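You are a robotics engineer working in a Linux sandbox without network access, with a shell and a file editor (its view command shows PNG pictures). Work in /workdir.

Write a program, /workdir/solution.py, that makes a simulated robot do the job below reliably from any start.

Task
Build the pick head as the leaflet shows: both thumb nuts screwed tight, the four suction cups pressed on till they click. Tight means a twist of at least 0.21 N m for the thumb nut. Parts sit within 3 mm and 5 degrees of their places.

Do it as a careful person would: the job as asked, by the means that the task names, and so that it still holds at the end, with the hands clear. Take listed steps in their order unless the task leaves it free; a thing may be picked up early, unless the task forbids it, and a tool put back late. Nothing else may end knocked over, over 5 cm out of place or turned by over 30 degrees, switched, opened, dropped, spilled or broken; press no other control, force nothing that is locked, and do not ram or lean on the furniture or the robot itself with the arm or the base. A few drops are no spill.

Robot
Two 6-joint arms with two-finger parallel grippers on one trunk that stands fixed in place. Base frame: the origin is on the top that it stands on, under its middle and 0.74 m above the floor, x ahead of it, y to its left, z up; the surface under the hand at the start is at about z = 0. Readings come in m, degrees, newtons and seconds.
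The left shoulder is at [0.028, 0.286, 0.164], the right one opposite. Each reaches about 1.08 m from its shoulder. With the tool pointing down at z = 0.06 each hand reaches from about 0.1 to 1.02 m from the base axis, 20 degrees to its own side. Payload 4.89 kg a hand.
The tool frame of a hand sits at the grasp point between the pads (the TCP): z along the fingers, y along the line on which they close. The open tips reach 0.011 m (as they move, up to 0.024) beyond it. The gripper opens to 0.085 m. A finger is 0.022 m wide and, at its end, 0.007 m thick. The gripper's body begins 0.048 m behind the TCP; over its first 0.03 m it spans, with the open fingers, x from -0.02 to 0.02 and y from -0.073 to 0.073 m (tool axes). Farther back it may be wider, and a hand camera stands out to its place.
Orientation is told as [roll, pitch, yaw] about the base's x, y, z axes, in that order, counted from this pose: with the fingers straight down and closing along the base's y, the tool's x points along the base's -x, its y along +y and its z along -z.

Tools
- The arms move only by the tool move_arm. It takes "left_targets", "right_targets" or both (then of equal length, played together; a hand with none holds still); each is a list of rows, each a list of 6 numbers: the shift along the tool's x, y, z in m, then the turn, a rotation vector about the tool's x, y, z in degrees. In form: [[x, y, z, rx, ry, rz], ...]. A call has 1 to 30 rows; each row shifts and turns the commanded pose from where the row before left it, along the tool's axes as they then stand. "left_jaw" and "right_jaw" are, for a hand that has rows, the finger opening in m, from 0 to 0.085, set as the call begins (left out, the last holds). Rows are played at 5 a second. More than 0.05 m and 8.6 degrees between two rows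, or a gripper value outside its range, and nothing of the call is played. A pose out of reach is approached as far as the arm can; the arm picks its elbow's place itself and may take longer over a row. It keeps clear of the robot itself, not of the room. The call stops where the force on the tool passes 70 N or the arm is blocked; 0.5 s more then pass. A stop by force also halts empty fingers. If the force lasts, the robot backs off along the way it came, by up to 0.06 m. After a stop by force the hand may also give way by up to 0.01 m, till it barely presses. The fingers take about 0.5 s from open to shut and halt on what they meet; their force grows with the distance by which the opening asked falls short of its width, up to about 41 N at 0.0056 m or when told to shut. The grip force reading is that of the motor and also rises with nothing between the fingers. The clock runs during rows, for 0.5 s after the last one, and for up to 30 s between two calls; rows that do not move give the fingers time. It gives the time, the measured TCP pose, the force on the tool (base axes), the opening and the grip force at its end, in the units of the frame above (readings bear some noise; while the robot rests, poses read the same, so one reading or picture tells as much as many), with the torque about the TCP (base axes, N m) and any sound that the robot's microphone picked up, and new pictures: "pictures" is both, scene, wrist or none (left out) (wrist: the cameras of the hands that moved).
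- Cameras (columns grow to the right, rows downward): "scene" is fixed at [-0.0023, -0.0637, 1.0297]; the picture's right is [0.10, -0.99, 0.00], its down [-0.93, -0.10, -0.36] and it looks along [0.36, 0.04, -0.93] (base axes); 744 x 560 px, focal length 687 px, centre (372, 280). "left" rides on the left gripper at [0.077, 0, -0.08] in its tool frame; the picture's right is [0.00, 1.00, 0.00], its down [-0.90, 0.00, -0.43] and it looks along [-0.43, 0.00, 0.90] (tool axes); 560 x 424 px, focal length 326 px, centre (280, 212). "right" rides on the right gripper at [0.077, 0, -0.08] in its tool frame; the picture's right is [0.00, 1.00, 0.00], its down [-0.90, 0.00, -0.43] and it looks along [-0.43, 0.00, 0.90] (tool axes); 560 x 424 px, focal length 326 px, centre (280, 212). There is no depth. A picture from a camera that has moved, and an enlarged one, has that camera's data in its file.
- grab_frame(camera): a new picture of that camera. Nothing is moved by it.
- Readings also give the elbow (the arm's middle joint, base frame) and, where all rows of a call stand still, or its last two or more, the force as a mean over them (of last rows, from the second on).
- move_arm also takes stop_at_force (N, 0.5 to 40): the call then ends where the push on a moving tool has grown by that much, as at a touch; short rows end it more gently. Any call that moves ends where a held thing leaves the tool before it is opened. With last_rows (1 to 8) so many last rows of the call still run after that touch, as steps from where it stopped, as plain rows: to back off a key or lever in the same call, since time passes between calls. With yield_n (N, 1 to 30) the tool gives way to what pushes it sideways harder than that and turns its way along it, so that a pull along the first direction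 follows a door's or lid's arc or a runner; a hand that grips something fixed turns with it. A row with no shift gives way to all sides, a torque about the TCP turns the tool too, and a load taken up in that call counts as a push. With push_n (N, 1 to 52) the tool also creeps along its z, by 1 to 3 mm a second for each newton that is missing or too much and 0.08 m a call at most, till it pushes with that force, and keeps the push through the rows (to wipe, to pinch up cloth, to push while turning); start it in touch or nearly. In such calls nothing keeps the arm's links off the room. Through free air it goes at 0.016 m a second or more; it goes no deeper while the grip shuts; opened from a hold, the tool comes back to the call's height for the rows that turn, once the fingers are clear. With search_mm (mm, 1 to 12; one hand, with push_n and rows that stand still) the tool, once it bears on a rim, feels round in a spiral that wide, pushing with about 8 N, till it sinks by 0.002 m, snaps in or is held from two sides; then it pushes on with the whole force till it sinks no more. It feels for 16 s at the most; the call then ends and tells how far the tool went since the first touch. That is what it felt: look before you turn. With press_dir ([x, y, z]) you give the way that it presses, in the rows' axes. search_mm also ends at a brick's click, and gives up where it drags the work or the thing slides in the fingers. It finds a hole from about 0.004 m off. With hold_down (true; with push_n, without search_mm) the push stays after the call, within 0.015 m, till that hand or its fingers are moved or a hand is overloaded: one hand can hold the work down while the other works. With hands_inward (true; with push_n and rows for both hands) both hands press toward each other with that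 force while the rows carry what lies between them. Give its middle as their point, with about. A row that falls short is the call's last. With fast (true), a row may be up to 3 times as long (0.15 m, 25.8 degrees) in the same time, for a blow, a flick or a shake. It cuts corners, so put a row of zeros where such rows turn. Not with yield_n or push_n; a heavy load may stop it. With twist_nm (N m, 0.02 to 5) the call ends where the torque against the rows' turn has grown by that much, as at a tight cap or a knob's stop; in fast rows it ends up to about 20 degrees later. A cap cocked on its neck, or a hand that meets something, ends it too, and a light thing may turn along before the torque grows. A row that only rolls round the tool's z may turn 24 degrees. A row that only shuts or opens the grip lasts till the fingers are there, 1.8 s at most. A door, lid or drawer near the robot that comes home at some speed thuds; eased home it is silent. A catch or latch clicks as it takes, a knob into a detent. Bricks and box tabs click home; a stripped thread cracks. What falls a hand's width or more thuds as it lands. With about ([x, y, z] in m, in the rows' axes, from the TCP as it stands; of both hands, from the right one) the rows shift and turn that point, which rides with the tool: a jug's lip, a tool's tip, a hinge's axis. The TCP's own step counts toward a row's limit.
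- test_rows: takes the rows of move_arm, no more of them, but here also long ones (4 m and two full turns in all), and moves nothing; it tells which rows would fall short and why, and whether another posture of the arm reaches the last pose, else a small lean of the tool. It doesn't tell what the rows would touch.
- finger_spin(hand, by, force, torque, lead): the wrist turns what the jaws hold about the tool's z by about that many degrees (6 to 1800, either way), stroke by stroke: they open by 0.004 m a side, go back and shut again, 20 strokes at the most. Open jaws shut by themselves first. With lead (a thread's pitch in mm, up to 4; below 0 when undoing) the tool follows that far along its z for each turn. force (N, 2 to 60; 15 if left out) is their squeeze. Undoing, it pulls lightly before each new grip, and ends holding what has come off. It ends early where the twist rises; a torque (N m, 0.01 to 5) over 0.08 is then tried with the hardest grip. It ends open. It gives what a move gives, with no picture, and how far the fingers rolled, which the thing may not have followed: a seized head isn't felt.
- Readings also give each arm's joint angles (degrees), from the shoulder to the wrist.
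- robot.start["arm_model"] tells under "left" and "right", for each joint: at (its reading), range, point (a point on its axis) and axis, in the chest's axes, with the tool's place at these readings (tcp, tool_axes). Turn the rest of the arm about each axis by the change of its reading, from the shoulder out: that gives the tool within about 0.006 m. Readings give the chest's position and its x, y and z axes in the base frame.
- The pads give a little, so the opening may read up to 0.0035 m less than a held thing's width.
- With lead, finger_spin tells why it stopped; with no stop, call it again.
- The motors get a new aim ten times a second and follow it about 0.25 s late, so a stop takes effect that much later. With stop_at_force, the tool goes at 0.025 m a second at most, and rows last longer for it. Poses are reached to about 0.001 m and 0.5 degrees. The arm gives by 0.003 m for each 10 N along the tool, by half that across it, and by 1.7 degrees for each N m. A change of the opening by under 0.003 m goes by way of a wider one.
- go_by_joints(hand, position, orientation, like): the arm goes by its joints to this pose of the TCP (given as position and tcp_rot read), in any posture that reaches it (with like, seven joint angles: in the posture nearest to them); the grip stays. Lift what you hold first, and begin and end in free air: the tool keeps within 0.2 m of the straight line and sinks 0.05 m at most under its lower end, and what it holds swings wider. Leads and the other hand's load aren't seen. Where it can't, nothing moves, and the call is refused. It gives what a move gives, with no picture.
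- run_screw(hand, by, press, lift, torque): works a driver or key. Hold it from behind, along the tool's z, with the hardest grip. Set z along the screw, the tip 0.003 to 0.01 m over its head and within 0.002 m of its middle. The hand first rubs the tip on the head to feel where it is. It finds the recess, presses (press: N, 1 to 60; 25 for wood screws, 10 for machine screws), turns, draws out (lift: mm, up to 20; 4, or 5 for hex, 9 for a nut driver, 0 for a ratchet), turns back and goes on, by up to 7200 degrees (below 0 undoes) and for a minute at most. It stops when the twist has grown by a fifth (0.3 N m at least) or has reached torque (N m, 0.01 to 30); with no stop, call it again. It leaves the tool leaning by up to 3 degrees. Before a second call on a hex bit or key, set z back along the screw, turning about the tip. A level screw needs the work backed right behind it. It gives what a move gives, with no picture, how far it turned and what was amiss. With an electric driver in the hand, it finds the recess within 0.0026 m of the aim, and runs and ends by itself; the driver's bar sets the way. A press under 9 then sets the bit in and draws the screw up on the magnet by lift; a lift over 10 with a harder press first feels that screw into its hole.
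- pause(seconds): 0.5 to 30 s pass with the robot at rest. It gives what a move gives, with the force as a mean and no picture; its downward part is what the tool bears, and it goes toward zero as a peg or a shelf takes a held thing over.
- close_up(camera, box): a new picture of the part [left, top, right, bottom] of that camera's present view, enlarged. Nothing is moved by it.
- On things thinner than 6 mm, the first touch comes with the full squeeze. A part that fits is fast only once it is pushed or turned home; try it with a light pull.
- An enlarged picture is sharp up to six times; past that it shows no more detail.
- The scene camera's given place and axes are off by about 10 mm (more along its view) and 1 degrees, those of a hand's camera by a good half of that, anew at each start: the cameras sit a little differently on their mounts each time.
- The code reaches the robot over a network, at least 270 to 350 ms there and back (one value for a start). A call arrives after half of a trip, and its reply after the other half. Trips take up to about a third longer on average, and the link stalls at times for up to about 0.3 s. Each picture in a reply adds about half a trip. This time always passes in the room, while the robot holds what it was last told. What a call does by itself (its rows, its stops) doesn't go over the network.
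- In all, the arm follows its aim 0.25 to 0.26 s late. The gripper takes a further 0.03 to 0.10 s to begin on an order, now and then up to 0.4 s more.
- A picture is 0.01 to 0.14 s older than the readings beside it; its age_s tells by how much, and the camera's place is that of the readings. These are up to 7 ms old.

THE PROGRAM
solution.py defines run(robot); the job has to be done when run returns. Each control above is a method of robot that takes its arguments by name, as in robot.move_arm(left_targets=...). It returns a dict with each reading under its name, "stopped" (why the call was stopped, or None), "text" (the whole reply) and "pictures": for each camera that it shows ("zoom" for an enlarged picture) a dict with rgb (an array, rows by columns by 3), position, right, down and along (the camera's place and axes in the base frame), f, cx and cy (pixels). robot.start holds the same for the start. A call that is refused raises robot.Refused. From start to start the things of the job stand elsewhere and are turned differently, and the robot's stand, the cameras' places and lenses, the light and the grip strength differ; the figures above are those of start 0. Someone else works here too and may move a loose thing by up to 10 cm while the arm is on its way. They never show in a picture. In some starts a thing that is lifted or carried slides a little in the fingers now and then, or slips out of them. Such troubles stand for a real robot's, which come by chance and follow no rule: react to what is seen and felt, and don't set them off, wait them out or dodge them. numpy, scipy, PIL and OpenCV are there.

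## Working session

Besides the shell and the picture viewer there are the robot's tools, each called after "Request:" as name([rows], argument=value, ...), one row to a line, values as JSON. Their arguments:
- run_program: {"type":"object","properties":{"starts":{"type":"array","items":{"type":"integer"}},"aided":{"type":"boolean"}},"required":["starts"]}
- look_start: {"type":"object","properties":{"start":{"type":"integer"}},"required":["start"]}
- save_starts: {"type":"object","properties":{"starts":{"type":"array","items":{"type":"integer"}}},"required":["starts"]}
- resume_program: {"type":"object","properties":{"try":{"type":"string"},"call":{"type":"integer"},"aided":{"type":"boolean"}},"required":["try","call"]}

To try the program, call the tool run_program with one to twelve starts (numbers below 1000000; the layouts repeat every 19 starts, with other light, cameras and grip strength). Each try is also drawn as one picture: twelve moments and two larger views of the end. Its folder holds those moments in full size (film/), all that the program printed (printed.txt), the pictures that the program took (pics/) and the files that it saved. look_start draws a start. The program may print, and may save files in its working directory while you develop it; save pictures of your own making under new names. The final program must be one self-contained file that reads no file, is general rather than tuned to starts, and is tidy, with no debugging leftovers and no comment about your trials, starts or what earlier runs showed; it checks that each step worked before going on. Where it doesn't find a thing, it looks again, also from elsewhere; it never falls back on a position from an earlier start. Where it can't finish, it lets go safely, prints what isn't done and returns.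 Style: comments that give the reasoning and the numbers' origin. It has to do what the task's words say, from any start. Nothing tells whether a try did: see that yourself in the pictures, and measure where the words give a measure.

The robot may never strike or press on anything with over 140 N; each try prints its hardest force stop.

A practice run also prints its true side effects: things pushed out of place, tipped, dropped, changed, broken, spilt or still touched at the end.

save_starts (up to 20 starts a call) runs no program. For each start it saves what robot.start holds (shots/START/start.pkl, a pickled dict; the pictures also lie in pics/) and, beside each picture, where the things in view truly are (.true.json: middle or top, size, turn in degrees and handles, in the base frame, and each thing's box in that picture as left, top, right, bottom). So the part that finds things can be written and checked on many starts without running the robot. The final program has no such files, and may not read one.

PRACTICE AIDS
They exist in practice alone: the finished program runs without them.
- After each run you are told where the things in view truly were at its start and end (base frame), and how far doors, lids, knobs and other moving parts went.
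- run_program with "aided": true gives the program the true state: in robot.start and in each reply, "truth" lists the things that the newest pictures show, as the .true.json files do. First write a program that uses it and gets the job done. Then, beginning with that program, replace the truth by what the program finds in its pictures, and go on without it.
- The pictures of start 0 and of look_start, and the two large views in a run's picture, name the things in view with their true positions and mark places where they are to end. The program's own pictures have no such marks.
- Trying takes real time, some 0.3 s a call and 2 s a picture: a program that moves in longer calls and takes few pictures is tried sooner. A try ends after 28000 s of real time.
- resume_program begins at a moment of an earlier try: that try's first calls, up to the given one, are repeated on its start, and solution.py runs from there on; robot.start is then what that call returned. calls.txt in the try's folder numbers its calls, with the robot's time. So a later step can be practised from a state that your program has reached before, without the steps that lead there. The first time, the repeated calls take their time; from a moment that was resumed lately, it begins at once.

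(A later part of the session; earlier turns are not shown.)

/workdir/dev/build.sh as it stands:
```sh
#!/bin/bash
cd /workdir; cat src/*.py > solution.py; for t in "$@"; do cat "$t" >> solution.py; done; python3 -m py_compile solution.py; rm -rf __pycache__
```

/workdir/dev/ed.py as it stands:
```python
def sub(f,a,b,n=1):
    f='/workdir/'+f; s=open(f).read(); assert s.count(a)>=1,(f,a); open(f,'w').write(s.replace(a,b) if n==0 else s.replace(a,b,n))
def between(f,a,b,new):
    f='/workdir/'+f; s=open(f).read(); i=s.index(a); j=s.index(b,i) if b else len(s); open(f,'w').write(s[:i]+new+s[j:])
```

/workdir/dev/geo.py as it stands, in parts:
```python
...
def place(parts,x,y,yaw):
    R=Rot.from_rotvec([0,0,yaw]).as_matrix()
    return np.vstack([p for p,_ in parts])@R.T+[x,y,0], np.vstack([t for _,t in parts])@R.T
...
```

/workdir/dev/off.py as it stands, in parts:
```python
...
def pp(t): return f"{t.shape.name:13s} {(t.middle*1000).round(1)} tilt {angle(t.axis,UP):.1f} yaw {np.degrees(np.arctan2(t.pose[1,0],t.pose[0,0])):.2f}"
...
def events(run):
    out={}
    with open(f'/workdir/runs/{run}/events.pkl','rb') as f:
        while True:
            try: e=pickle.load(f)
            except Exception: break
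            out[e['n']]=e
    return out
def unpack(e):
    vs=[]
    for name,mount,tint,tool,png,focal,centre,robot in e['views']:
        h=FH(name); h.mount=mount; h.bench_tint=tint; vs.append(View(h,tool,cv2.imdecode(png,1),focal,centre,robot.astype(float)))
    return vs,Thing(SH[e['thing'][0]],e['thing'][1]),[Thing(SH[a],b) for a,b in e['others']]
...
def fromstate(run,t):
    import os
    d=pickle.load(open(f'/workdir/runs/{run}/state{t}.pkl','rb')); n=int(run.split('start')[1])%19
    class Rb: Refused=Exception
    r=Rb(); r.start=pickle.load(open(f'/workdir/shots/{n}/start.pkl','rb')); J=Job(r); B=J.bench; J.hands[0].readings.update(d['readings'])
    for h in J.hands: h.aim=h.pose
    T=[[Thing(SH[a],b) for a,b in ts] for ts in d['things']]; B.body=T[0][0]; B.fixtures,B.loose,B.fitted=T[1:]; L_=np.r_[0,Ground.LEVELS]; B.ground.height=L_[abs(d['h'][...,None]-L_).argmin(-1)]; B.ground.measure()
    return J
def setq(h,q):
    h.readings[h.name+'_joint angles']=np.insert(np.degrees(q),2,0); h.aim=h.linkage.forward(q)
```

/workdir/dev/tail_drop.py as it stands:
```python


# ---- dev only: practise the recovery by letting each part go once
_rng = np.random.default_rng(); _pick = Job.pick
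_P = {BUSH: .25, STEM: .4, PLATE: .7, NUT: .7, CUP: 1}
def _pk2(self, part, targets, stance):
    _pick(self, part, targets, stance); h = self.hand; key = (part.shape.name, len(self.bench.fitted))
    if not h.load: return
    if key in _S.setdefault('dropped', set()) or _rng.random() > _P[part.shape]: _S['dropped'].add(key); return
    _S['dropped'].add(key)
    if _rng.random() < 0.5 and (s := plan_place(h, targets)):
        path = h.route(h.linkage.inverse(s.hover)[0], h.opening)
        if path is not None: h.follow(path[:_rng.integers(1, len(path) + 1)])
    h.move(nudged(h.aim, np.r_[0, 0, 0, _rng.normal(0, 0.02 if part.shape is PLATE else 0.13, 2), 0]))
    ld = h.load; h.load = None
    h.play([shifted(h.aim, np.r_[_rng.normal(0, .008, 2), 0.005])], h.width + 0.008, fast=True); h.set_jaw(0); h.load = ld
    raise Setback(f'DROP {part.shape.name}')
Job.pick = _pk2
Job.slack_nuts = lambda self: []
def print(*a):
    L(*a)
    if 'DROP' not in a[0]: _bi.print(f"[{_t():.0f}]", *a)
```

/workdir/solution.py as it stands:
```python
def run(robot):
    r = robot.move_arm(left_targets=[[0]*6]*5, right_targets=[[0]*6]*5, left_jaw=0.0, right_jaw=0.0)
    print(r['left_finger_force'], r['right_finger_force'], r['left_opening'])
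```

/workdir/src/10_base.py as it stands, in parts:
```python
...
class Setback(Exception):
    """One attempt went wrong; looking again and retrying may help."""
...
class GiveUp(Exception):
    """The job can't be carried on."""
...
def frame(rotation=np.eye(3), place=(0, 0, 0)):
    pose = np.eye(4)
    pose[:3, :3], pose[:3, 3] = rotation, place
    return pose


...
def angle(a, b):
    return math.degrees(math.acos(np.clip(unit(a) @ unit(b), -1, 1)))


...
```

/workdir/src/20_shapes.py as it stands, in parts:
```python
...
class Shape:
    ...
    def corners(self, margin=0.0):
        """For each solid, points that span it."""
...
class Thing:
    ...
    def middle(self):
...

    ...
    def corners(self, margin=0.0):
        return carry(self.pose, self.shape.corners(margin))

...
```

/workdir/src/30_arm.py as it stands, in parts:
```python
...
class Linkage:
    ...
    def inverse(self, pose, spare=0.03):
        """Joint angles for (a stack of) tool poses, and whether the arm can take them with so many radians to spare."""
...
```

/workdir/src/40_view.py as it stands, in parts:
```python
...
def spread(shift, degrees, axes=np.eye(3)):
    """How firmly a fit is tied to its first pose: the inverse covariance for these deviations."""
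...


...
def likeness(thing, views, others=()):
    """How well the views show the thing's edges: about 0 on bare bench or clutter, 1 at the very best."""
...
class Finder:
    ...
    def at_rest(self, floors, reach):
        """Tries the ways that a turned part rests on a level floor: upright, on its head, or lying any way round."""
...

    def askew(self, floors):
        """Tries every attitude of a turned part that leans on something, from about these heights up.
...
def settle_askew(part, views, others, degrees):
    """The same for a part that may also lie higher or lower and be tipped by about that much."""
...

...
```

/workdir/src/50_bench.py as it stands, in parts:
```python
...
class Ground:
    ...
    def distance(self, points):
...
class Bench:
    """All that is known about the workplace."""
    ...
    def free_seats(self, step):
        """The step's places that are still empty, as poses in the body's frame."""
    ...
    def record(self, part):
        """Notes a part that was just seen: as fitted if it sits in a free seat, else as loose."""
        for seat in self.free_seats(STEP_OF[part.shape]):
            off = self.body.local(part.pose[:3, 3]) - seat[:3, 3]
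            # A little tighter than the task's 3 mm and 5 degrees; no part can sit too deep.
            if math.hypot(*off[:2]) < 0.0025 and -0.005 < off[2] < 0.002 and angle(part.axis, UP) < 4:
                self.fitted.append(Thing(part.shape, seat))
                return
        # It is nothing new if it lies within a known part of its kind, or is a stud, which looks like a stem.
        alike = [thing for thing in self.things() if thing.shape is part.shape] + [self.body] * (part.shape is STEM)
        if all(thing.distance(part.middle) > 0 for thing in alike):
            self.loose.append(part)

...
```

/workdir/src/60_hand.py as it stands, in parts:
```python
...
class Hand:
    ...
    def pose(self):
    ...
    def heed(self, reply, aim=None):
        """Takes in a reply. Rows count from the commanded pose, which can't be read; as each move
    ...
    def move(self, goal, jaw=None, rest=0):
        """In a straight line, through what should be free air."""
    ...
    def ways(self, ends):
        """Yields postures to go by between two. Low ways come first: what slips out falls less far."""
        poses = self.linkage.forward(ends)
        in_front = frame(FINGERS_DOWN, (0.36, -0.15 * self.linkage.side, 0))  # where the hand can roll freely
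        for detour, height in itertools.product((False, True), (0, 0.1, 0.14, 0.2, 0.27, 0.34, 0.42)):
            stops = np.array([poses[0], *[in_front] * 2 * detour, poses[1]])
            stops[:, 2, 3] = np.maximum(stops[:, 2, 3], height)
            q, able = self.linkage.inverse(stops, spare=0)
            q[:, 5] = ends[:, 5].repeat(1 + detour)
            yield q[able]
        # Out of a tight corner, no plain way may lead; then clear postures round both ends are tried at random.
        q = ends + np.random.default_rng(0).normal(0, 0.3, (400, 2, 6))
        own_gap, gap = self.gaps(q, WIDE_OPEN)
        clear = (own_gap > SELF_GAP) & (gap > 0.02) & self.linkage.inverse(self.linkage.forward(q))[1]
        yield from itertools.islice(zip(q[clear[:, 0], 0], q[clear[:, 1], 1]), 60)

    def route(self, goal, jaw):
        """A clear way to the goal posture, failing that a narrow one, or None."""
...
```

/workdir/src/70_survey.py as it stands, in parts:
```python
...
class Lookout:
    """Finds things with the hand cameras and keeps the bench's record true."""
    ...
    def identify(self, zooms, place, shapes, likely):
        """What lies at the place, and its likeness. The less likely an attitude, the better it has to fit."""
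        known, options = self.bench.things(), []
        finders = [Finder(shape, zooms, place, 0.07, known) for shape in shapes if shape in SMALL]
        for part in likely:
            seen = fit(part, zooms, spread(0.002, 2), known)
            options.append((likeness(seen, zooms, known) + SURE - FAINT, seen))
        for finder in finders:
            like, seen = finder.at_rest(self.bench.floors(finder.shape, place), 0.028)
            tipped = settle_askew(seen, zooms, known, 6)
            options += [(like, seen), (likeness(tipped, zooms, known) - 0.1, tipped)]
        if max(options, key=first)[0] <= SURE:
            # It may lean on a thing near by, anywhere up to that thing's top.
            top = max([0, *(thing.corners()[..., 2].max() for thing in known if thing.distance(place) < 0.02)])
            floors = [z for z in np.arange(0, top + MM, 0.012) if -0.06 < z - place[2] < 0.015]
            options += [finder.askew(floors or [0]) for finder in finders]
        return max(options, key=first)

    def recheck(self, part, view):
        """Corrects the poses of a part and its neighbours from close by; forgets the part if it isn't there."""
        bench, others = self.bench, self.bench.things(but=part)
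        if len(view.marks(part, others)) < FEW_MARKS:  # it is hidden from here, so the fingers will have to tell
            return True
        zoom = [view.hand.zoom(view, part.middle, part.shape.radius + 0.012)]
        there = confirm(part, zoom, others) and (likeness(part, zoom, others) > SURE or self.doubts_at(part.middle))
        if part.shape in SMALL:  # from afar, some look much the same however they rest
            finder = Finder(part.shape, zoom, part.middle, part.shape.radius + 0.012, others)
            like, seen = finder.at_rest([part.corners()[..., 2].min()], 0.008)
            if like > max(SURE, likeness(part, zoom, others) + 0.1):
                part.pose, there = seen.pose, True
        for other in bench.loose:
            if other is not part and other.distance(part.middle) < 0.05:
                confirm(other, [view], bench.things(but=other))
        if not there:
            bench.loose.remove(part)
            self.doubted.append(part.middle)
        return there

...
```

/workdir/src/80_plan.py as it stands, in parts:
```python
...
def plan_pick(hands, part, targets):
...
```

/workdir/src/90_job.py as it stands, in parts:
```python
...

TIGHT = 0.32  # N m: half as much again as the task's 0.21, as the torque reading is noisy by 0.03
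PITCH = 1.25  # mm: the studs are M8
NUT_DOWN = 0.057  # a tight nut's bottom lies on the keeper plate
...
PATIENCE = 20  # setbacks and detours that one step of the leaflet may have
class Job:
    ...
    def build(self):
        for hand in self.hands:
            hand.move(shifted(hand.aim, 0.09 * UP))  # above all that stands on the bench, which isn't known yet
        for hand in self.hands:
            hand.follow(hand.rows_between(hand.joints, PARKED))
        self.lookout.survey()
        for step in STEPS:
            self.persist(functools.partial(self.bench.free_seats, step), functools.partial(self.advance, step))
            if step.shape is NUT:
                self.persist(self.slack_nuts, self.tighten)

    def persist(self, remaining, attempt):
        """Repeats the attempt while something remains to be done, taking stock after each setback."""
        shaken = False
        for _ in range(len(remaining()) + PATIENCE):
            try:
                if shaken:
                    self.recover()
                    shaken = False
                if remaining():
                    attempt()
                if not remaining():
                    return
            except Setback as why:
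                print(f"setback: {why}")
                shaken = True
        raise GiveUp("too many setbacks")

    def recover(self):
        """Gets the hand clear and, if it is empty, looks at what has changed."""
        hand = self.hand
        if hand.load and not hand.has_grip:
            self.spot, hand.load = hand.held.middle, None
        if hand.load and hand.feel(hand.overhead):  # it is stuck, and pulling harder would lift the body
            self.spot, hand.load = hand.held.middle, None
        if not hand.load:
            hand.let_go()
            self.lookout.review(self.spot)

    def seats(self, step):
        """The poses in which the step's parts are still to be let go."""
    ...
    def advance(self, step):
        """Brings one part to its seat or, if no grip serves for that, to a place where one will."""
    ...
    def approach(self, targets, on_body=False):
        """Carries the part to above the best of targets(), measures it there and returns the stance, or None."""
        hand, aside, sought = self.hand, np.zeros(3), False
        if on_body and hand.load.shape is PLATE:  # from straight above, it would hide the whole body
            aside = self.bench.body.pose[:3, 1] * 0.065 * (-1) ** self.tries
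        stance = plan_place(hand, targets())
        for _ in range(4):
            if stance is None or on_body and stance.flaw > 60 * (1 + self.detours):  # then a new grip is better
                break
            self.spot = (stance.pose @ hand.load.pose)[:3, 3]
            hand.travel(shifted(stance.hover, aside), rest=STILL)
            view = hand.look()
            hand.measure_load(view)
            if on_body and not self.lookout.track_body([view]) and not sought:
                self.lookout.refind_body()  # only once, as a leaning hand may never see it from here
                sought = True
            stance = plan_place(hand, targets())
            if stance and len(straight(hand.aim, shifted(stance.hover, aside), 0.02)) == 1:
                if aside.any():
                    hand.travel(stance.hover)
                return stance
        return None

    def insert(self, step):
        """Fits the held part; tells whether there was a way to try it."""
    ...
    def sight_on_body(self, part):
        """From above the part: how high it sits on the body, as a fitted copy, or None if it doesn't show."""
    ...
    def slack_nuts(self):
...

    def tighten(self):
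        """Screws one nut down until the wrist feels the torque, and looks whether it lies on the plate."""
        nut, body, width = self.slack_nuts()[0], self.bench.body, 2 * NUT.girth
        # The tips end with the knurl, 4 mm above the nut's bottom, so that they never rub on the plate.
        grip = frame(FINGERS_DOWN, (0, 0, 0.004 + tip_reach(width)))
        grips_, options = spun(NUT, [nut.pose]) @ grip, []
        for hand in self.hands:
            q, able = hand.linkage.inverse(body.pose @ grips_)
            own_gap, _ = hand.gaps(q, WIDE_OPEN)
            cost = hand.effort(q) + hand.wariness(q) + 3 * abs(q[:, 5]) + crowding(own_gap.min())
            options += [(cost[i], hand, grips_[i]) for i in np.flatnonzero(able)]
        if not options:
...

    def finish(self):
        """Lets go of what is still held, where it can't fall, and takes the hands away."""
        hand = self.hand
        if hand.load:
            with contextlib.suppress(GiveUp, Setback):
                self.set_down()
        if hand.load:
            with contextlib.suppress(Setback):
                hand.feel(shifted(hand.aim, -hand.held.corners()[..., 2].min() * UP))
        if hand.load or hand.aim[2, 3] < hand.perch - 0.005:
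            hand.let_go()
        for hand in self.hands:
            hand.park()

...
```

Request:
run_program(starts=[73,30,61,35,54,42], aided=true)

```text
start 73: the program ran to its end; ended at 3 s after 1 calls; force stops 0; side effects: none; picture: runs/022_start73/film.png
truly, at the start (base frame, m): guide bush middle [0.389, 0.206, 0.014], turned 25.0 degrees; nozzle stem middle [0.15, 0.078, 0.029], turned 179.0 degrees; guide bush middle [0.401, 0.081, 0.014], turned -118.0 degrees; guide bush middle [0.327, 0.23, 0.014], turned 25.0 degrees; nozzle stem middle [0.302, 0.401, 0.029], turned -178.0 degrees; guide bush middle [0.125, 0.216, 0.014], turned -164.0 degrees; keeper plate middle [0.344, -0.033, 0.018], turned -86.0 degrees; suction cup middle [0.095, -0.096, 0.009], turned 101.0 degrees; suction cup middle [0.202, -0.157, 0.009], turned 158.0 degrees; suction cup middle [0.138, -0.202, 0.009], turned 115.0 degrees; suction cup middle [0.106, -0.026, 0.009], turned -123.0 degrees; thumb nut middle [0.028, -0.224, 0.007], turned -78.0 degrees; thumb nut middle [0.188, -0.284, 0.013], turned 127.0 degrees; leaflet middle [0.562, 0.041, 0.133], turned -95.0 degrees; yellow plug-in card middle [0.34, 0.562, 0.028], turned 0.0 degrees; red plug-in card middle [0.34, 0.478, 0.028], turned 0.0 degrees
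truly, at the end (base frame, m): guide bush middle [0.389, 0.206, 0.014], turned 25.0 degrees; nozzle stem middle [0.15, 0.078, 0.029], turned 179.0 degrees; guide bush middle [0.401, 0.081, 0.014], turned -118.0 degrees; guide bush middle [0.327, 0.23, 0.014], turned 25.0 degrees; nozzle stem middle [0.302, 0.401, 0.029], turned -178.0 degrees; guide bush middle [0.125, 0.216, 0.014], turned -164.0 degrees; keeper plate middle [0.344, -0.033, 0.018], turned -86.0 degrees; suction cup middle [0.095, -0.096, 0.009], turned 101.0 degrees; suction cup middle [0.202, -0.157, 0.009], turned 158.0 degrees; suction cup middle [0.138, -0.202, 0.009], turned 115.0 degrees; suction cup middle [0.106, -0.026, 0.009], turned -123.0 degrees; thumb nut middle [0.028, -0.224, 0.007], turned -78.0 degrees; thumb nut middle [0.188, -0.284, 0.013], turned 127.0 degrees; leaflet middle [0.562, 0.041, 0.133], turned -95.0 degrees; yellow plug-in card middle [0.34, 0.562, 0.028], turned 0.0 degrees; red plug-in card middle [0.34, 0.478, 0.028], turned 0.0 degrees
17.1 15.6 0.0

start 30: the program ran to its end; ended at 2 s after 1 calls; force stops 0; side effects: none; picture: runs/022_start30/film.png
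truly, at the start (base frame, m): guide bush middle [0.199, 0.294, 0.014], turned -111.0 degrees; nozzle stem middle [0.406, 0.151, 0.029], turned -43.0 degrees; guide bush middle [0.446, 0.071, 0.014], turned -44.0 degrees; nozzle stem middle [0.11, 0.181, 0.029], turned -24.0 degrees; guide bush middle [0.224, 0.158, 0.014], turned 57.0 degrees; nozzle stem middle [0.284, 0.216, 0.036], turned 162.0 degrees; guide bush middle [0.236, 0.395, 0.014], turned -29.0 degrees; nozzle stem middle [0.393, 0.201, 0.029], turned 145.0 degrees; keeper plate middle [0.38, -0.032, 0.018], turned -89.0 degrees; suction cup middle [0.337, -0.337, 0.019], turned -10.0 degrees; suction cup middle [0.47, -0.224, 0.009], turned -174.0 degrees; suction cup middle [0.556, -0.252, 0.009], turned -4.0 degrees; suction cup middle [0.192, -0.302, 0.009], turned 137.0 degrees; thumb nut middle [0.153, 0.051, 0.007], turned -92.0 degrees; thumb nut middle [0.135, -0.084, 0.007], turned -138.0 degrees; leaflet middle [0.593, 0.015, 0.133], turned -92.0 degrees
truly, at the end (base frame, m): guide bush middle [0.199, 0.294, 0.014], turned -111.0 degrees; nozzle stem middle [0.406, 0.151, 0.029], turned -43.0 degrees; guide bush middle [0.446, 0.071, 0.014], turned -44.0 degrees; nozzle stem middle [0.11, 0.181, 0.029], turned -24.0 degrees; guide bush middle [0.224, 0.158, 0.014], turned 57.0 degrees; nozzle stem middle [0.284, 0.216, 0.036], turned 162.0 degrees; guide bush middle [0.236, 0.395, 0.014], turned -29.0 degrees; nozzle stem middle [0.393, 0.201, 0.029], turned 145.0 degrees; keeper plate middle [0.38, -0.032, 0.018], turned -89.0 degrees; suction cup middle [0.337, -0.337, 0.019], turned -10.0 degrees; suction cup middle [0.47, -0.224, 0.009], turned -174.0 degrees; suction cup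 middle [0.556, -0.252, 0.009], turned -4.0 degrees; suction cup middle [0.192, -0.302, 0.009], turned 137.0 degrees; thumb nut middle [0.153, 0.051, 0.007], turned -92.0 degrees; thumb nut middle [0.135, -0.084, 0.007], turned -138.0 degrees; leaflet middle [0.593, 0.015, 0.133], turned -92.0 degrees
34.8 31.1 0.0

start 61: the program ran to its end; ended at 3 s after 1 calls; force stops 0; side effects: none; picture: runs/022_start61/film.png
truly, at the start (base frame, m): nozzle stem middle [0.321, 0.206, 0.029], turned -152.0 degrees; guide bush middle [0.148, 0.012, 0.014], turned 131.0 degrees; nozzle stem middle [0.364, 0.297, 0.008], turned 121.0 degrees; guide bush middle [0.351, 0.247, 0.014], turned 104.0 degrees; nozzle stem middle [0.343, 0.402, 0.029], turned -180.0 degrees; guide bush middle [0.212, 0.368, 0.014], turned 20.0 degrees; keeper plate middle [0.369, 0.042, 0.018], turned -79.0 degrees; suction cup middle [0.11, -0.163, 0.009], turned -123.0 degrees; suction cup middle [0.145, -0.118, 0.009], turned 62.0 degrees; suction cup middle [0.314, -0.108, 0.009], turned 128.0 degrees; suction cup middle [0.371, -0.15, 0.009], turned -63.0 degrees; thumb nut middle [0.065, -0.278, 0.007], turned 41.0 degrees; thumb nut middle [0.117, -0.233, 0.007], turned -95.0 degrees; leaflet middle [0.554, 0.027, 0.133], turned -89.0 degrees; red plug-in card middle [0.34, 0.478, 0.028], turned 0.0 degrees; yellow plug-in card middle [0.34, 0.562, 0.028], turned 0.0 degrees
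truly, at the end (base frame, m): nozzle stem middle [0.321, 0.206, 0.029], turned -152.0 degrees; guide bush middle [0.148, 0.012, 0.014], turned 131.0 degrees; nozzle stem middle [0.364, 0.297, 0.008], turned 121.0 degrees; guide bush middle [0.351, 0.247, 0.014], turned 104.0 degrees; nozzle stem middle [0.343, 0.402, 0.029], turned -180.0 degrees; guide bush middle [0.212, 0.368, 0.014], turned 20.0 degrees; keeper plate middle [0.369, 0.042, 0.018], turned -79.0 degrees; suction cup middle [0.11, -0.163, 0.009], turned -123.0 degrees; suction cup middle [0.145, -0.118, 0.009], turned 62.0 degrees; suction cup middle [0.314, -0.108, 0.009], turned 128.0 degrees; suction cup middle [0.371, -0.15, 0.009], turned -63.0 degrees; thumb nut middle [0.065, -0.278, 0.007], turned 41.0 degrees; thumb nut middle [0.117, -0.233, 0.007], turned -95.0 degrees; leaflet middle [0.554, 0.027, 0.133], turned -89.0 degrees; red plug-in card middle [0.34, 0.478, 0.028], turned 0.0 degrees; yellow plug-in card middle [0.34, 0.562, 0.028], turned 0.0 degrees
24.6 26.0 0.0002

start 35: the program ran to its end; ended at 2 s after 1 calls; force stops 0; side effects: none; picture: runs/022_start35/film.png
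truly, at the start (base frame, m): guide bush middle [0.389, 0.206, 0.014], turned 25.0 degrees; nozzle stem middle [0.15, 0.078, 0.029], turned 179.0 degrees; guide bush middle [0.401, 0.081, 0.014], turned -118.0 degrees; guide bush middle [0.327, 0.23, 0.014], turned 25.0 degrees; nozzle stem middle [0.302, 0.401, 0.029], turned -178.0 degrees; guide bush middle [0.125, 0.216, 0.014], turned -164.0 degrees; nozzle stem middle [0.227, 0.384, 0.029], turned 74.0 degrees; keeper plate middle [0.344, -0.033, 0.018], turned -86.0 degrees; suction cup middle [0.095, -0.096, 0.009], turned 101.0 degrees; suction cup middle [0.202, -0.157, 0.009], turned 158.0 degrees; suction cup middle [0.138, -0.202, 0.009], turned 115.0 degrees; suction cup middle [0.106, -0.026, 0.009], turned -123.0 degrees; thumb nut middle [0.028, -0.224, 0.007], turned -78.0 degrees; thumb nut middle [0.188, -0.284, 0.013], turned 127.0 degrees; leaflet middle [0.562, 0.041, 0.133], turned -95.0 degrees; red plug-in card middle [0.34, 0.478, 0.028], turned 0.0 degrees
truly, at the end (base frame, m): guide bush middle [0.389, 0.206, 0.014], turned 25.0 degrees; nozzle stem middle [0.15, 0.078, 0.029], turned 179.0 degrees; guide bush middle [0.401, 0.081, 0.014], turned -118.0 degrees; guide bush middle [0.327, 0.23, 0.014], turned 25.0 degrees; nozzle stem middle [0.302, 0.401, 0.029], turned -178.0 degrees; guide bush middle [0.125, 0.216, 0.014], turned -164.0 degrees; nozzle stem middle [0.227, 0.384, 0.029], turned 74.0 degrees; keeper plate middle [0.344, -0.033, 0.018], turned -86.0 degrees; suction cup middle [0.095, -0.096, 0.009], turned 101.0 degrees; suction cup middle [0.202, -0.157, 0.009], turned 158.0 degrees; suction cup middle [0.138, -0.202, 0.009], turned 115.0 degrees; suction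 cup middle [0.106, -0.026, 0.009], turned -123.0 degrees; thumb nut middle [0.028, -0.224, 0.007], turned -78.0 degrees; thumb nut middle [0.188, -0.284, 0.013], turned 127.0 degrees; leaflet middle [0.562, 0.041, 0.133], turned -95.0 degrees; red plug-in card middle [0.34, 0.478, 0.028], turned 0.0 degrees
21.5 21.5 0.0

start 54: the program ran to its end; ended at 2 s after 1 calls; force stops 0; side effects: none; picture: runs/022_start54/film.png
truly, at the start (base frame, m): guide bush middle [0.389, 0.206, 0.014], turned 25.0 degrees; nozzle stem middle [0.15, 0.078, 0.029], turned 179.0 degrees; guide bush middle [0.401, 0.081, 0.014], turned -118.0 degrees; guide bush middle [0.327, 0.23, 0.014], turned 25.0 degrees; nozzle stem middle [0.302, 0.401, 0.029], turned -178.0 degrees; nozzle stem middle [0.227, 0.384, 0.029], turned 74.0 degrees; keeper plate middle [0.344, -0.033, 0.018], turned -86.0 degrees; suction cup middle [0.095, -0.096, 0.009], turned 101.0 degrees; suction cup middle [0.202, -0.157, 0.009], turned 158.0 degrees; suction cup middle [0.138, -0.202, 0.009], turned 115.0 degrees; suction cup middle [0.106, -0.026, 0.009], turned -123.0 degrees; thumb nut middle [0.028, -0.224, 0.007], turned -78.0 degrees; thumb nut middle [0.188, -0.284, 0.013], turned 127.0 degrees; leaflet middle [0.562, 0.041, 0.133], turned -95.0 degrees; red plug-in card middle [0.34, 0.478, 0.028], turned 0.0 degrees; plate rest middle [0.344, -0.033, 0.007], turned -86.0 degrees
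truly, at the end (base frame, m): guide bush middle [0.389, 0.206, 0.014], turned 25.0 degrees; nozzle stem middle [0.15, 0.078, 0.029], turned 179.0 degrees; guide bush middle [0.401, 0.081, 0.014], turned -118.0 degrees; guide bush middle [0.327, 0.23, 0.014], turned 25.0 degrees; nozzle stem middle [0.302, 0.401, 0.029], turned -178.0 degrees; nozzle stem middle [0.227, 0.384, 0.029], turned 74.0 degrees; keeper plate middle [0.344, -0.033, 0.018], turned -86.0 degrees; suction cup middle [0.095, -0.096, 0.009], turned 101.0 degrees; suction cup middle [0.202, -0.157, 0.009], turned 158.0 degrees; suction cup middle [0.138, -0.202, 0.009], turned 115.0 degrees; suction cup middle [0.106, -0.026, 0.009], turned -123.0 degrees; thumb nut middle [0.028, -0.224, 0.007], turned -78.0 degrees; thumb nut middle [0.188, -0.284, 0.013], turned 127.0 degrees; leaflet middle [0.562, 0.041, 0.133], turned -95.0 degrees; red plug-in card middle [0.34, 0.478, 0.028], turned 0.0 degrees; plate rest middle [0.344, -0.033, 0.007], turned -86.0 degrees
27.1 28.7 0.0

start 42: the program ran to its end; ended at 3 s after 1 calls; force stops 0; side effects: none; picture: runs/022_start42/film.png
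truly, at the start (base frame, m): nozzle stem middle [0.321, 0.206, 0.029], turned -152.0 degrees; guide bush middle [0.148, 0.012, 0.014], turned 131.0 degrees; nozzle stem middle [0.364, 0.297, 0.008], turned 121.0 degrees; guide bush middle [0.351, 0.247, 0.014], turned 104.0 degrees; nozzle stem middle [0.343, 0.402, 0.029], turned -180.0 degrees; nozzle stem middle [0.139, 0.101, 0.029], turned -26.0 degrees; keeper plate middle [0.369, 0.042, 0.018], turned -79.0 degrees; suction cup middle [0.11, -0.163, 0.009], turned -123.0 degrees; suction cup middle [0.145, -0.118, 0.009], turned 62.0 degrees; suction cup middle [0.314, -0.108, 0.009], turned 128.0 degrees; suction cup middle [0.371, -0.15, 0.009], turned -63.0 degrees; thumb nut middle [0.065, -0.278, 0.007], turned 41.0 degrees; thumb nut middle [0.117, -0.233, 0.007], turned -95.0 degrees; leaflet middle [0.554, 0.027, 0.133], turned -89.0 degrees; leaflet middle [0.524, 0.775, 0.133], turned -90.0 degrees; plate rest middle [0.369, 0.042, 0.007], turned -79.0 degrees
truly, at the end (base frame, m): nozzle stem middle [0.321, 0.206, 0.029], turned -152.0 degrees; guide bush middle [0.148, 0.012, 0.014], turned 131.0 degrees; nozzle stem middle [0.364, 0.297, 0.008], turned 121.0 degrees; guide bush middle [0.351, 0.247, 0.014], turned 104.0 degrees; nozzle stem middle [0.343, 0.402, 0.029], turned -180.0 degrees; nozzle stem middle [0.139, 0.101, 0.029], turned -26.0 degrees; keeper plate middle [0.369, 0.042, 0.018], turned -79.0 degrees; suction cup middle [0.11, -0.163, 0.009], turned -123.0 degrees; suction cup middle [0.145, -0.118, 0.009], turned 62.0 degrees; suction cup middle [0.314, -0.108, 0.009], turned 128.0 degrees; suction cup middle [0.371, -0.15, 0.009], turned -63.0 degrees; thumb nut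 middle [0.065, -0.278, 0.007], turned 41.0 degrees; thumb nut middle [0.117, -0.233, 0.007], turned -95.0 degrees; leaflet middle [0.554, 0.027, 0.133], turned -89.0 degrees; leaflet middle [0.524, 0.775, 0.133], turned -90.0 degrees; plate rest middle [0.369, 0.042, 0.007], turned -79.0 degrees
22.5 24.9 0.0
```

```bash
cd /workdir/dev; cat > /tmp/t.py <<'EOF'
from off import *
J=fromstate('020_start73',853); h=J.hands[1]; print(np.degrees(h.joints), np.degrees(h.linkage.limits).T)
print(np.degrees(h.linkage.inverse(h.pose)[0]))
part=[p for p in J.bench.loose if p.shape is NUT and p.middle[0]>.1][0]
setq(h,PARKED); setq(J.hands[0],PARKED); h.readings['right_opening']=.085
s=plan_pick([h],part,J.seats(STEP_OF[NUT])); q=h.linkage.inverse(s.hover)[0]; print(np.degrees(q),s.flaw); p=h.route(q,.085); print(len(p)); print(np.degrees(p[::4]).round())
EOF
OMP_NUM_THREADS=1 PYTHONPATH=. python3 /tmp/t.py; sed -n 352,358p ../runs/020_start73/calls.txt
```

```text
352 838.5 s move_arm
353 844.4 s move_arm
354 852.1 s move_arm
355 853.4 s move_arm
356 854.5 s move_arm
357 855.6 s move_arm
358 862.6 s move_armTraceback (most recent call last):
  File "/tmp/t.py", line 1, in <module>
    from off import *
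  File "/workdir/dev/off.py", line 3, in <module>
    import numpy as np, cv2
ModuleNotFoundError: No module named 'cv2'
```

```bash
cd /workdir/dev; cp /tmp/t.py t47.py; OMP_NUM_THREADS=1 python3 t47.py
```

```text
[  8.7  -9.9 135.4  83.9  95.7 175.1] [[-170.  -95.    2.  -66. -170. -175.]
 [ 170.  112.  164.  273.  170.  175.]]
[  8.6843  -9.923  135.4498  83.9304  95.7412 175.1305]
[ 12.0708 -36.9145 149.7419  98.0726  92.7315 169.7435] 8.799999966141144
38
[[ 36.  -6.  28.  61.  85.   3.]
 [ 34.  -8.  44.  64.  82.  24.]
 [ 30.  -8.  58.  67.  84.  47.]
 [ 27.  -8.  72.  70.  87.  71.]
 [ 23.  -9.  86.  73.  89.  94.]
 [ 19.  -9. 100.  76.  91. 117.]
 [ 15.  -9. 114.  79.  93. 141.]
 [ 11. -10. 128.  82.  95. 164.]
 [  7. -10. 142.  85.  97. 187.]
 [ 11. -32. 148.  96.  94. 173.]]
```

```bash
cd /workdir; cat > /tmp/e6.py <<'EOF'
import sys; sys.path.insert(0,'/workdir/dev')
from ed import *
sub('src/60_hand.py','''        q = ends + np.random.default_rng(0).normal(0, 0.3, (400, 2, 6))
''','''        q = np.clip(ends + np.random.default_rng(0).normal(0, 0.3, (400, 2, 6)), *0.97 * self.linkage.limits.T)
''')
sub('src/90_job.py','''TIGHT = 0.32  # N m: half as much again as the task's 0.21, as the torque reading is noisy by 0.03
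''','''TIGHT, FIRM = 0.23, 0.32  # N m: just over the task's 0.21, and half as much again for a safe margin
''')
between('src/90_job.py','''        for step in STEPS:
            self.persist(''','    def recover(','''        for step in STEPS:
            self.work_through(step)

    def work_through(self, step):
        """Goes on until nothing of the step remains to be done, taking stock after each setback."""
        shaken = False
        for _ in range(2 * len(step.places) + PATIENCE):
            try:
                if shaken:
                    self.recover()
                    shaken = False
                if self.bench.free_seats(step):
                    self.advance(step)
                elif self.slack_nuts():
                    self.tighten(self.slack_nuts()[0])
                else:
                    return
            except Setback as why:
                print(f"setback: {why}")
                shaken = True
        raise GiveUp("too many setbacks")

''')
sub('src/90_job.py','''    def tighten(self):
        """Screws one nut down until the wrist feels the torque, and looks whether it lies on the plate."""
        nut, body, width = self.slack_nuts()[0], self.bench.body, 2 * NUT.girth
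''','''    def tighten(self, nut):
        """Screws the nut down until the wrist feels the torque, and looks whether it lies on the plate."""
        body, width = self.bench.body, 2 * NUT.girth
''')
between('src/90_job.py','''        for _ in range(4):
            reply = hand.heed(self.robot.finger_spin''','    def finish(','''        # A call gets three of the six turns done. A weak grip slips on the knurl short of the firm torque;
        # having given all it can in the third call, it then has to show that the nut is tight.
        for torque in (FIRM, FIRM, FIRM, TIGHT):
            stopped = hand.heed(self.robot.finger_spin(hand=hand.name, by=1800, lead=PITCH, torque=torque))["stopped"]
            if stopped:
                break
        hand.move(hand.overhead)
        seen = self.sight_on_body(Thing(NUT, body.pose @ frame(place=(nut.pose[0, 3], 0, NUT_DOWN))))
        height = max(seen.pose[2, 3], NUT_DOWN) if seen else NUT_DOWN
        if "torque asked for" in str(stopped) and height < NUT_DOWN + 0.003:
            nut.pose[2, 3] = NUT_DOWN
            return
        nut.pose[2, 3] = height + 0.1 * MM
        if not seen:
            self.bench.fitted.remove(nut)
        raise Setback("the nut didn't come tight")

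''')
sub('src/50_bench.py','''            # A little tighter than the task's 3 mm and 5 degrees; no part can sit too deep.
            if math.hypot(*off[:2]) < 0.0025 and -0.005 < off[2] < 0.002 and angle(part.axis, UP) < 4:''','''            # A little tighter than the task's 3 mm and 5 degrees. Only a nut can be deeper, by its thread's 7 mm.
            if math.hypot(*off[:2]) < 0.0025 and -0.009 < off[2] < 0.002 and angle(part.axis, UP) < 4:''')
between('src/70_survey.py','        for part in likely:\n','    def recheck(','''        for part in likely:
            seen = fit(part, zooms, spread(0.002, 2), known)
            options.append((likeness(seen, zooms, known), SURE - FAINT, seen))
        for finder in finders:
            like, seen = finder.at_rest(self.bench.floors(finder.shape, place), 0.028)
            tipped = settle_askew(seen, zooms, known, 6)
            options += [(like, 0, seen), (likeness(tipped, zooms, known), -0.1, tipped)]
        # Unless that fits beyond doubt, it may lean on a thing near by, anywhere up to that thing's top.
        props = [thing.corners()[..., 2].max() for thing in known if thing.distance(place) < 0.02]
        if max(options, key=first)[0] < (0.7 if props else SURE):
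            floors = [z for z in np.arange(0, max(props, default=0) + MM, 0.012) if -0.06 < z - place[2] < 0.015]
            options += [(like, -0.05, seen) for like, seen in (finder.askew(floors or [0]) for finder in finders)]
        return max(((like + credit, seen) for like, credit, seen in options), key=first)

''')
sub('dev/tail_drop.py','Job.slack_nuts = lambda self: []','Job.slack_nuts = lambda self: []')
EOF
python3 /tmp/e6.py; cat dev/t34.py
```

```text
from off import *
cases=pickle.load(open('cases.pkl','rb')); lab=pickle.load(open('lab.pkl','rb'))
sel=[int(a) for a in sys.argv[1:]] or lab; t0=time.time()
for i in sel:
    place,pose=lab[i]
    vs,t,oth=unpack(cases[i][2]); shape=t.shape
    B=Bench([]); B.body=[o for o in oth if o.shape is BODY][0]; B.fixtures=[o for o in oth if o.shape in(RACK,BOARD,REST)]; B.loose=[o for o in oth if o.shape in STEP_OF]
    x=Lookout([],B).identify(vs,place,[shape],())
    if pose is None: s=f'n{x[0]:.2f}'
    else: r=Thing(shape,pose); s=('+' if math.dist(r.middle,x[1].middle)<.0015 and angle(r.axis,x[1].axis)<4 else '-')+f'{x[0]:.2f}'
    print(i,shape.name[-4:].strip(),s,end=' | ',flush=True)
print(time.time()-t0)
```

```bash
cd /workdir/dev; cat > t48.py <<'EOF'
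from off import *
E=events(sys.argv[1])
for n in map(int,sys.argv[2:]):
    e=E[n]; vs,t,oth=unpack(e); t0=time.time()
    B=Bench([]); B.body=[o for o in oth if o.shape is BODY][0]; B.fixtures=[o for o in oth if o.shape in(RACK,BOARD,REST)]; B.loose=[o for o in oth if o.shape in STEP_OF]
    like,x=Lookout([],B).identify(vs,e['start'],[t.shape],[t]); print(n,pp(x),round(like,2),round(time.time()-t0,1))
EOF
export OMP_NUM_THREADS=1; (timeout 500 python3 t34.py > /tmp/t34.out &) ; timeout 300 python3 t48.py 020_start73 51 53 55 57 59; sleep 100; cat /tmp/t34.out; grep -h -B3 -A1 "search nut" ../runs/020_start73/log.txt | head -12
```

```text
51 thumb nut     [ 188.5 -284.2   12.7] tilt 52.6 yaw -166.38 0.81 3.4
53 thumb nut     [ 188.6 -284.2   12.9] tilt 52.6 yaw -165.36 0.81 3.1
55 thumb nut     [ 188.4 -284.3   12.6] tilt 52.4 yaw 169.23 0.78 3.1
57 thumb nut     [ 188.7 -284.1   12.6] tilt 52.5 yaw -162.71 0.79 3.0
59 thumb nut     [ 188.6 -284.2   12.6] tilt 52.6 yaw 169.28 0.82 3.0
0 stem +0.58 | 1 bush +0.88 | 2 bush +0.85 | 3 stem +0.69 | 4 stem +0.68 | 5 stem n0.27 | 6 stem n0.25 | 7 stem n0.28 | 8 stem +0.63 | 9 stem +0.69 | 10 stem +0.64 | 11 stem n0.33 | 12 stem n0.31 | 13 stem +0.65 | 14 stem +0.59 | 15 bush +0.76 | 16 bush +0.91 | 27 stem n0.32 | 28 stem +0.59 | 29 stem +0.39 | 30 stem +0.61 | 31 stem +0.40 | 32 stem n0.28 | [ 175.1 c54]   spot stem [150.3  77.8  29.3] t0.0 L0.54
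[ 175.1 c54]   spot stem [302.3 401.8  29.3] t0.0 L0.52
[ 175.1 c54] examine [ 189. -288.    8.]
[ 222.1 c64]   #3 search nut [ 187.6 -284.5   10.9] t3.5 L0.54
[ 222.1 c64] examine [228. 384.  40.]
--
[ 600.5 c249] spot_parts
[ 600.5 c249]   spot nut [ 186.3 -284.6   13. ] t0.0 L0.52
[ 600.5 c249] examine [ 189. -283.    8.]
[ 611.2 c255]   #51 search nut [ 186.6 -284.3   12.7] t0.9 L0.54
[ 611.2 c255] pick nut [ 186.6 -284.3   12.7] t0.9 left [ 181. -283.   35.] lean15 jaw40 f13 w28 gf8
--
```

```bash
cd /workdir
dev/build.sh dev/tail_log.py
```

```text
(no output)
```

Request:
run_program(starts=[92,45,37,43])

```text
start 92: the program ran to its end; ended at 1256 s after 398 calls; force stops 0; side effects: none; picture: runs/023_start92/film.png
truly, at the start (base frame, m): guide bush middle [0.389, 0.206, 0.014], turned 25.0 degrees; nozzle stem middle [0.15, 0.078, 0.029], turned 179.0 degrees; guide bush middle [0.401, 0.081, 0.014], turned -118.0 degrees; guide bush middle [0.327, 0.23, 0.014], turned 25.0 degrees; nozzle stem middle [0.302, 0.401, 0.029], turned -178.0 degrees; guide bush middle [0.125, 0.216, 0.014], turned -164.0 degrees; keeper plate middle [0.344, -0.033, 0.018], turned -86.0 degrees; suction cup middle [0.095, -0.096, 0.009], turned 101.0 degrees; suction cup middle [0.202, -0.157, 0.009], turned 158.0 degrees; suction cup middle [0.138, -0.202, 0.009], turned 115.0 degrees; suction cup middle [0.106, -0.026, 0.009], turned -123.0 degrees; thumb nut middle [0.028, -0.224, 0.007], turned -78.0 degrees; thumb nut middle [0.188, -0.284, 0.013], turned 127.0 degrees; leaflet middle [0.562, 0.041, 0.133], turned -95.0 degrees; yellow plug-in card middle [0.34, 0.562, 0.028], turned 0.0 degrees; red plug-in card middle [0.34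, 0.478, 0.028], turned 0.0 degrees
truly, at the end (base frame, m): nozzle stem middle [0.227, 0.061, 0.049], turned -166.0 degrees; guide bush middle [0.228, 0.024, 0.032], turned -129.0 degrees; nozzle stem middle [0.227, -0.048, 0.049], turned 149.0 degrees; nozzle stem middle [0.227, -0.011, 0.049], turned 1.0 degrees; nozzle stem middle [0.228, 0.024, 0.049], turned -117.0 degrees; keeper plate middle [0.227, 0.007, 0.053], turned -89.0 degrees; suction cup middle [0.228, 0.024, 0.081], turned 109.0 degrees; suction cup middle [0.227, -0.048, 0.081], turned 157.0 degrees; suction cup middle [0.227, -0.011, 0.081], turned 179.0 degrees; suction cup middle [0.227, 0.061, 0.081], turned -29.0 degrees; thumb nut middle [0.227, 0.106, 0.064], turned -135.0 degrees; thumb nut middle [0.228, -0.094, 0.064], turned 99.0 degrees
[1084] setback: a suction cup isn't where it was
[1219] setback: the suction cup didn't go in
[1256] the pick head is built
[1256] fitted 15 real 1697 cpu 149 calls 398

start 45: the program ran to its end; ended at 1190 s after 425 calls; force stops 0; side effects: none; picture: runs/023_start45/film.png
truly, at the start (base frame, m): guide bush middle [0.211, 0.261, 0.014], turned 16.0 degrees; nozzle stem middle [0.172, 0.204, 0.029], turned -16.0 degrees; guide bush middle [0.229, 0.123, 0.014], turned -117.0 degrees; nozzle stem middle [0.381, 0.245, 0.029], turned 130.0 degrees; guide bush middle [0.336, 0.302, 0.014], turned 73.0 degrees; nozzle stem middle [0.453, 0.205, 0.029], turned 112.0 degrees; guide bush middle [0.354, 0.096, 0.014], turned -20.0 degrees; nozzle stem middle [0.378, 0.35, 0.029], turned -47.0 degrees; keeper plate middle [0.433, -0.063, 0.018], turned -94.0 degrees; suction cup middle [0.205, -0.131, 0.009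], turned 170.0 degrees; suction cup middle [0.325, -0.42, 0.009], turned 105.0 degrees; suction cup middle [0.236, -0.314, 0.008], turned 101.0 degrees; thumb nut middle [0.391, -0.29, 0.007], turned -24.0 degrees; thumb nut middle [0.268, -0.366, 0.017], turned -83.0 degrees; leaflet middle [0.609, -0.127, 0.133], turned -93.0 degrees; red plug-in card middle [0.39, 0.428, 0.028], turned 0.0 degrees
truly, at the end (base frame, m): guide bush middle [0.278, -0.063, 0.032], turned 47.0 degrees; nozzle stem middle [0.279, 0.01, 0.049], turned -61.0 degrees; guide bush middle [0.279, 0.009, 0.032], turned -141.0 degrees; nozzle stem middle [0.278, -0.027, 0.049], turned 59.0 degrees; guide bush middle [0.278, -0.099, 0.032], turned 52.0 degrees; nozzle stem middle [0.278, -0.099, 0.049], turned -152.0 degrees; keeper plate middle [0.279, -0.045, 0.053], turned -90.0 degrees; suction cup middle [0.278, -0.099, 0.081], turned 178.0 degrees; suction cup middle [0.279, 0.01, 0.081], turned 139.0 degrees; suction cup middle [0.278, -0.064, 0.081], turned -49.0 degrees; suction cup middle [0.278, -0.027, 0.081], turned 75.0 degrees; thumb nut middle [0.277, -0.145, 0.064], turned -69.0 degrees; thumb nut middle [0.279, 0.055, 0.064], turned 43.0 degrees
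[474] setback: the keeper plate has left the fingers
[1026] setback: the suction cup has left the fingers
[1189] the pick head is built
[1189] fitted 15 real 1485 cpu 97 calls 425

start 37: the program ran to its end; ended at 1256 s after 419 calls; force stops 0; side effects: none; picture: runs/023_start37/film.png
truly, at the start (base frame, m): guide bush middle [0.22, 0.115, 0.014], turned -166.0 degrees; nozzle stem middle [0.341, 0.361, 0.01], turned 34.0 degrees; guide bush middle [0.199, -0.054, 0.014], turned 113.0 degrees; nozzle stem middle [0.13, 0.096, 0.029], turned -105.0 degrees; guide bush middle [0.346, -0.101, 0.014], turned -68.0 degrees; nozzle stem middle [0.38, 0.153, 0.029], turned -78.0 degrees; guide bush middle [0.435, 0.196, 0.014], turned 123.0 degrees; nozzle stem middle [0.15, 0.288, 0.029], turned 53.0 degrees; keeper plate middle [0.434, -0.029, 0.018], turned -104.0 degrees; suction cup middle [0.147, -0.192, 0.009], turned 83.0 degrees; suction cup middle [0.157, -0.138, 0.009], turned 21.0 degrees; suction cup middle [0.34, -0.443, 0.009], turned -94.0 degrees; thumb nut middle [0.431, -0.222, 0.007], turned -58.0 degrees; thumb nut middle [0.373, -0.247, 0.007], turned -79.0 degrees; leaflet middle [0.616, -0.036, 0.133], turned -86.0 degrees; plate rest middle [0.434, -0.029, 0.007], turned -104.0 degrees
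truly, at the end (base frame, m): nozzle stem middle [0.277, -0.1, 0.049], turned 148.0 degrees; nozzle stem middle [0.278, 0.009, 0.049], turned -70.0 degrees; nozzle stem middle [0.278, -0.028, 0.049], turned -56.0 degrees; nozzle stem middle [0.278, -0.063, 0.049], turned 74.0 degrees; keeper plate middle [0.278, -0.045, 0.053], turned -91.0 degrees; suction cup middle [0.278, -0.063, 0.081], turned 87.0 degrees; suction cup middle [0.278, 0.009, 0.081], turned -9.0 degrees; suction cup middle [0.277, -0.1, 0.081], turned 22.0 degrees; suction cup middle [0.278, -0.028, 0.081], turned 135.0 degrees; thumb nut middle [0.279, 0.054, 0.064], turned 30.0 degrees; thumb nut middle [0.277, -0.146, 0.064], turned -108.0 degrees
[1148] setback: the right arm fell short
[1148] setback: the right arm fell short
[1150] setback: the right arm fell short
[1151] setback: the right arm fell short
[1152] setback: the right arm fell short
[1153] setback: the right arm fell short
[1154] setback: the right arm fell short
[1155] setback: the right arm fell short
[1156] setback: the right arm fell short
[1157] setback: the right arm fell short
[1158] setback: the right arm fell short
[1159] setback: the right arm fell short
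[1160] setback: the right arm fell short
[1163] setback: the right arm fell short
[1206] setback: the suction cup didn't go in
[1226] setback: the suction cup didn't go in
[1256] the pick head is built
[1256] fitted 15 real 1608 cpu 114 calls 419

start 43: the program ran to its end; ended at 1278 s after 385 calls; force stops 0; side effects: none; picture: runs/023_start43/film.png
truly, at the start (base frame, m): guide bush middle [0.374, 0.034, 0.014], turned 97.0 degrees; nozzle stem middle [0.126, 0.037, 0.029], turned -29.0 degrees; guide bush middle [0.419, -0.071, 0.014], turned -164.0 degrees; nozzle stem middle [0.396, 0.108, 0.029], turned 35.0 degrees; guide bush middle [0.396, -0.135, 0.014], turned 36.0 degrees; guide bush middle [0.451, -0.266, 0.014], turned -177.0 degrees; nozzle stem middle [0.139, -0.132, 0.029], turned -91.0 degrees; keeper plate middle [0.4, -0.295, 0.018], turned -90.0 degrees; suction cup middle [0.358, -0.4, 0.009], turned 167.0 degrees; suction cup middle [0.322, -0.438, 0.009], turned -127.0 degrees; suction cup middle [0.399, -0.499, 0.009], turned -164.0 degrees; thumb nut middle [0.301, -0.712, 0.007], turned 146.0 degrees; thumb nut middle [0.449, -0.459, 0.007], turned -69.0 degrees; leaflet middle [0.6, -0.25, 0.133], turned -91.0 degrees; nozzle rack middle [0.295, -0.05, 0.016], turned -90.0 degrees; red plug-in card middle [0.39, 0.178, 0.028], turned 0.0 degrees
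truly, at the end (base frame, m): nozzle stem middle [0.276, -0.277, 0.049], turned 22.0 degrees; nozzle stem middle [0.276, -0.313, 0.049], turned -2.0 degrees; guide bush middle [0.276, -0.241, 0.032], turned 45.0 degrees; nozzle stem middle [0.275, -0.349, 0.049], turned -166.0 degrees; nozzle stem middle [0.277, -0.241, 0.049], turned -118.0 degrees; keeper plate middle [0.276, -0.296, 0.053], turned -91.0 degrees; suction cup middle [0.277, -0.241, 0.081], turned -159.0 degrees; suction cup middle [0.276, -0.313, 0.081], turned -130.0 degrees; suction cup middle [0.275, -0.349, 0.081], turned 107.0 degrees; suction cup middle [0.276, -0.277, 0.081], turned -131.0 degrees; thumb nut middle [0.277, -0.195, 0.064], turned 58.0 degrees; thumb nut middle [0.274, -0.395, 0.064], turned -22.0 degrees
[267] setback: a guide bush isn't where it was
[547] setback: the right arm fell short
[841] setback: the nut didn't come tight
[1278] the pick head is built
[1278] fitted 15 real 1621 cpu 110 calls 385
```

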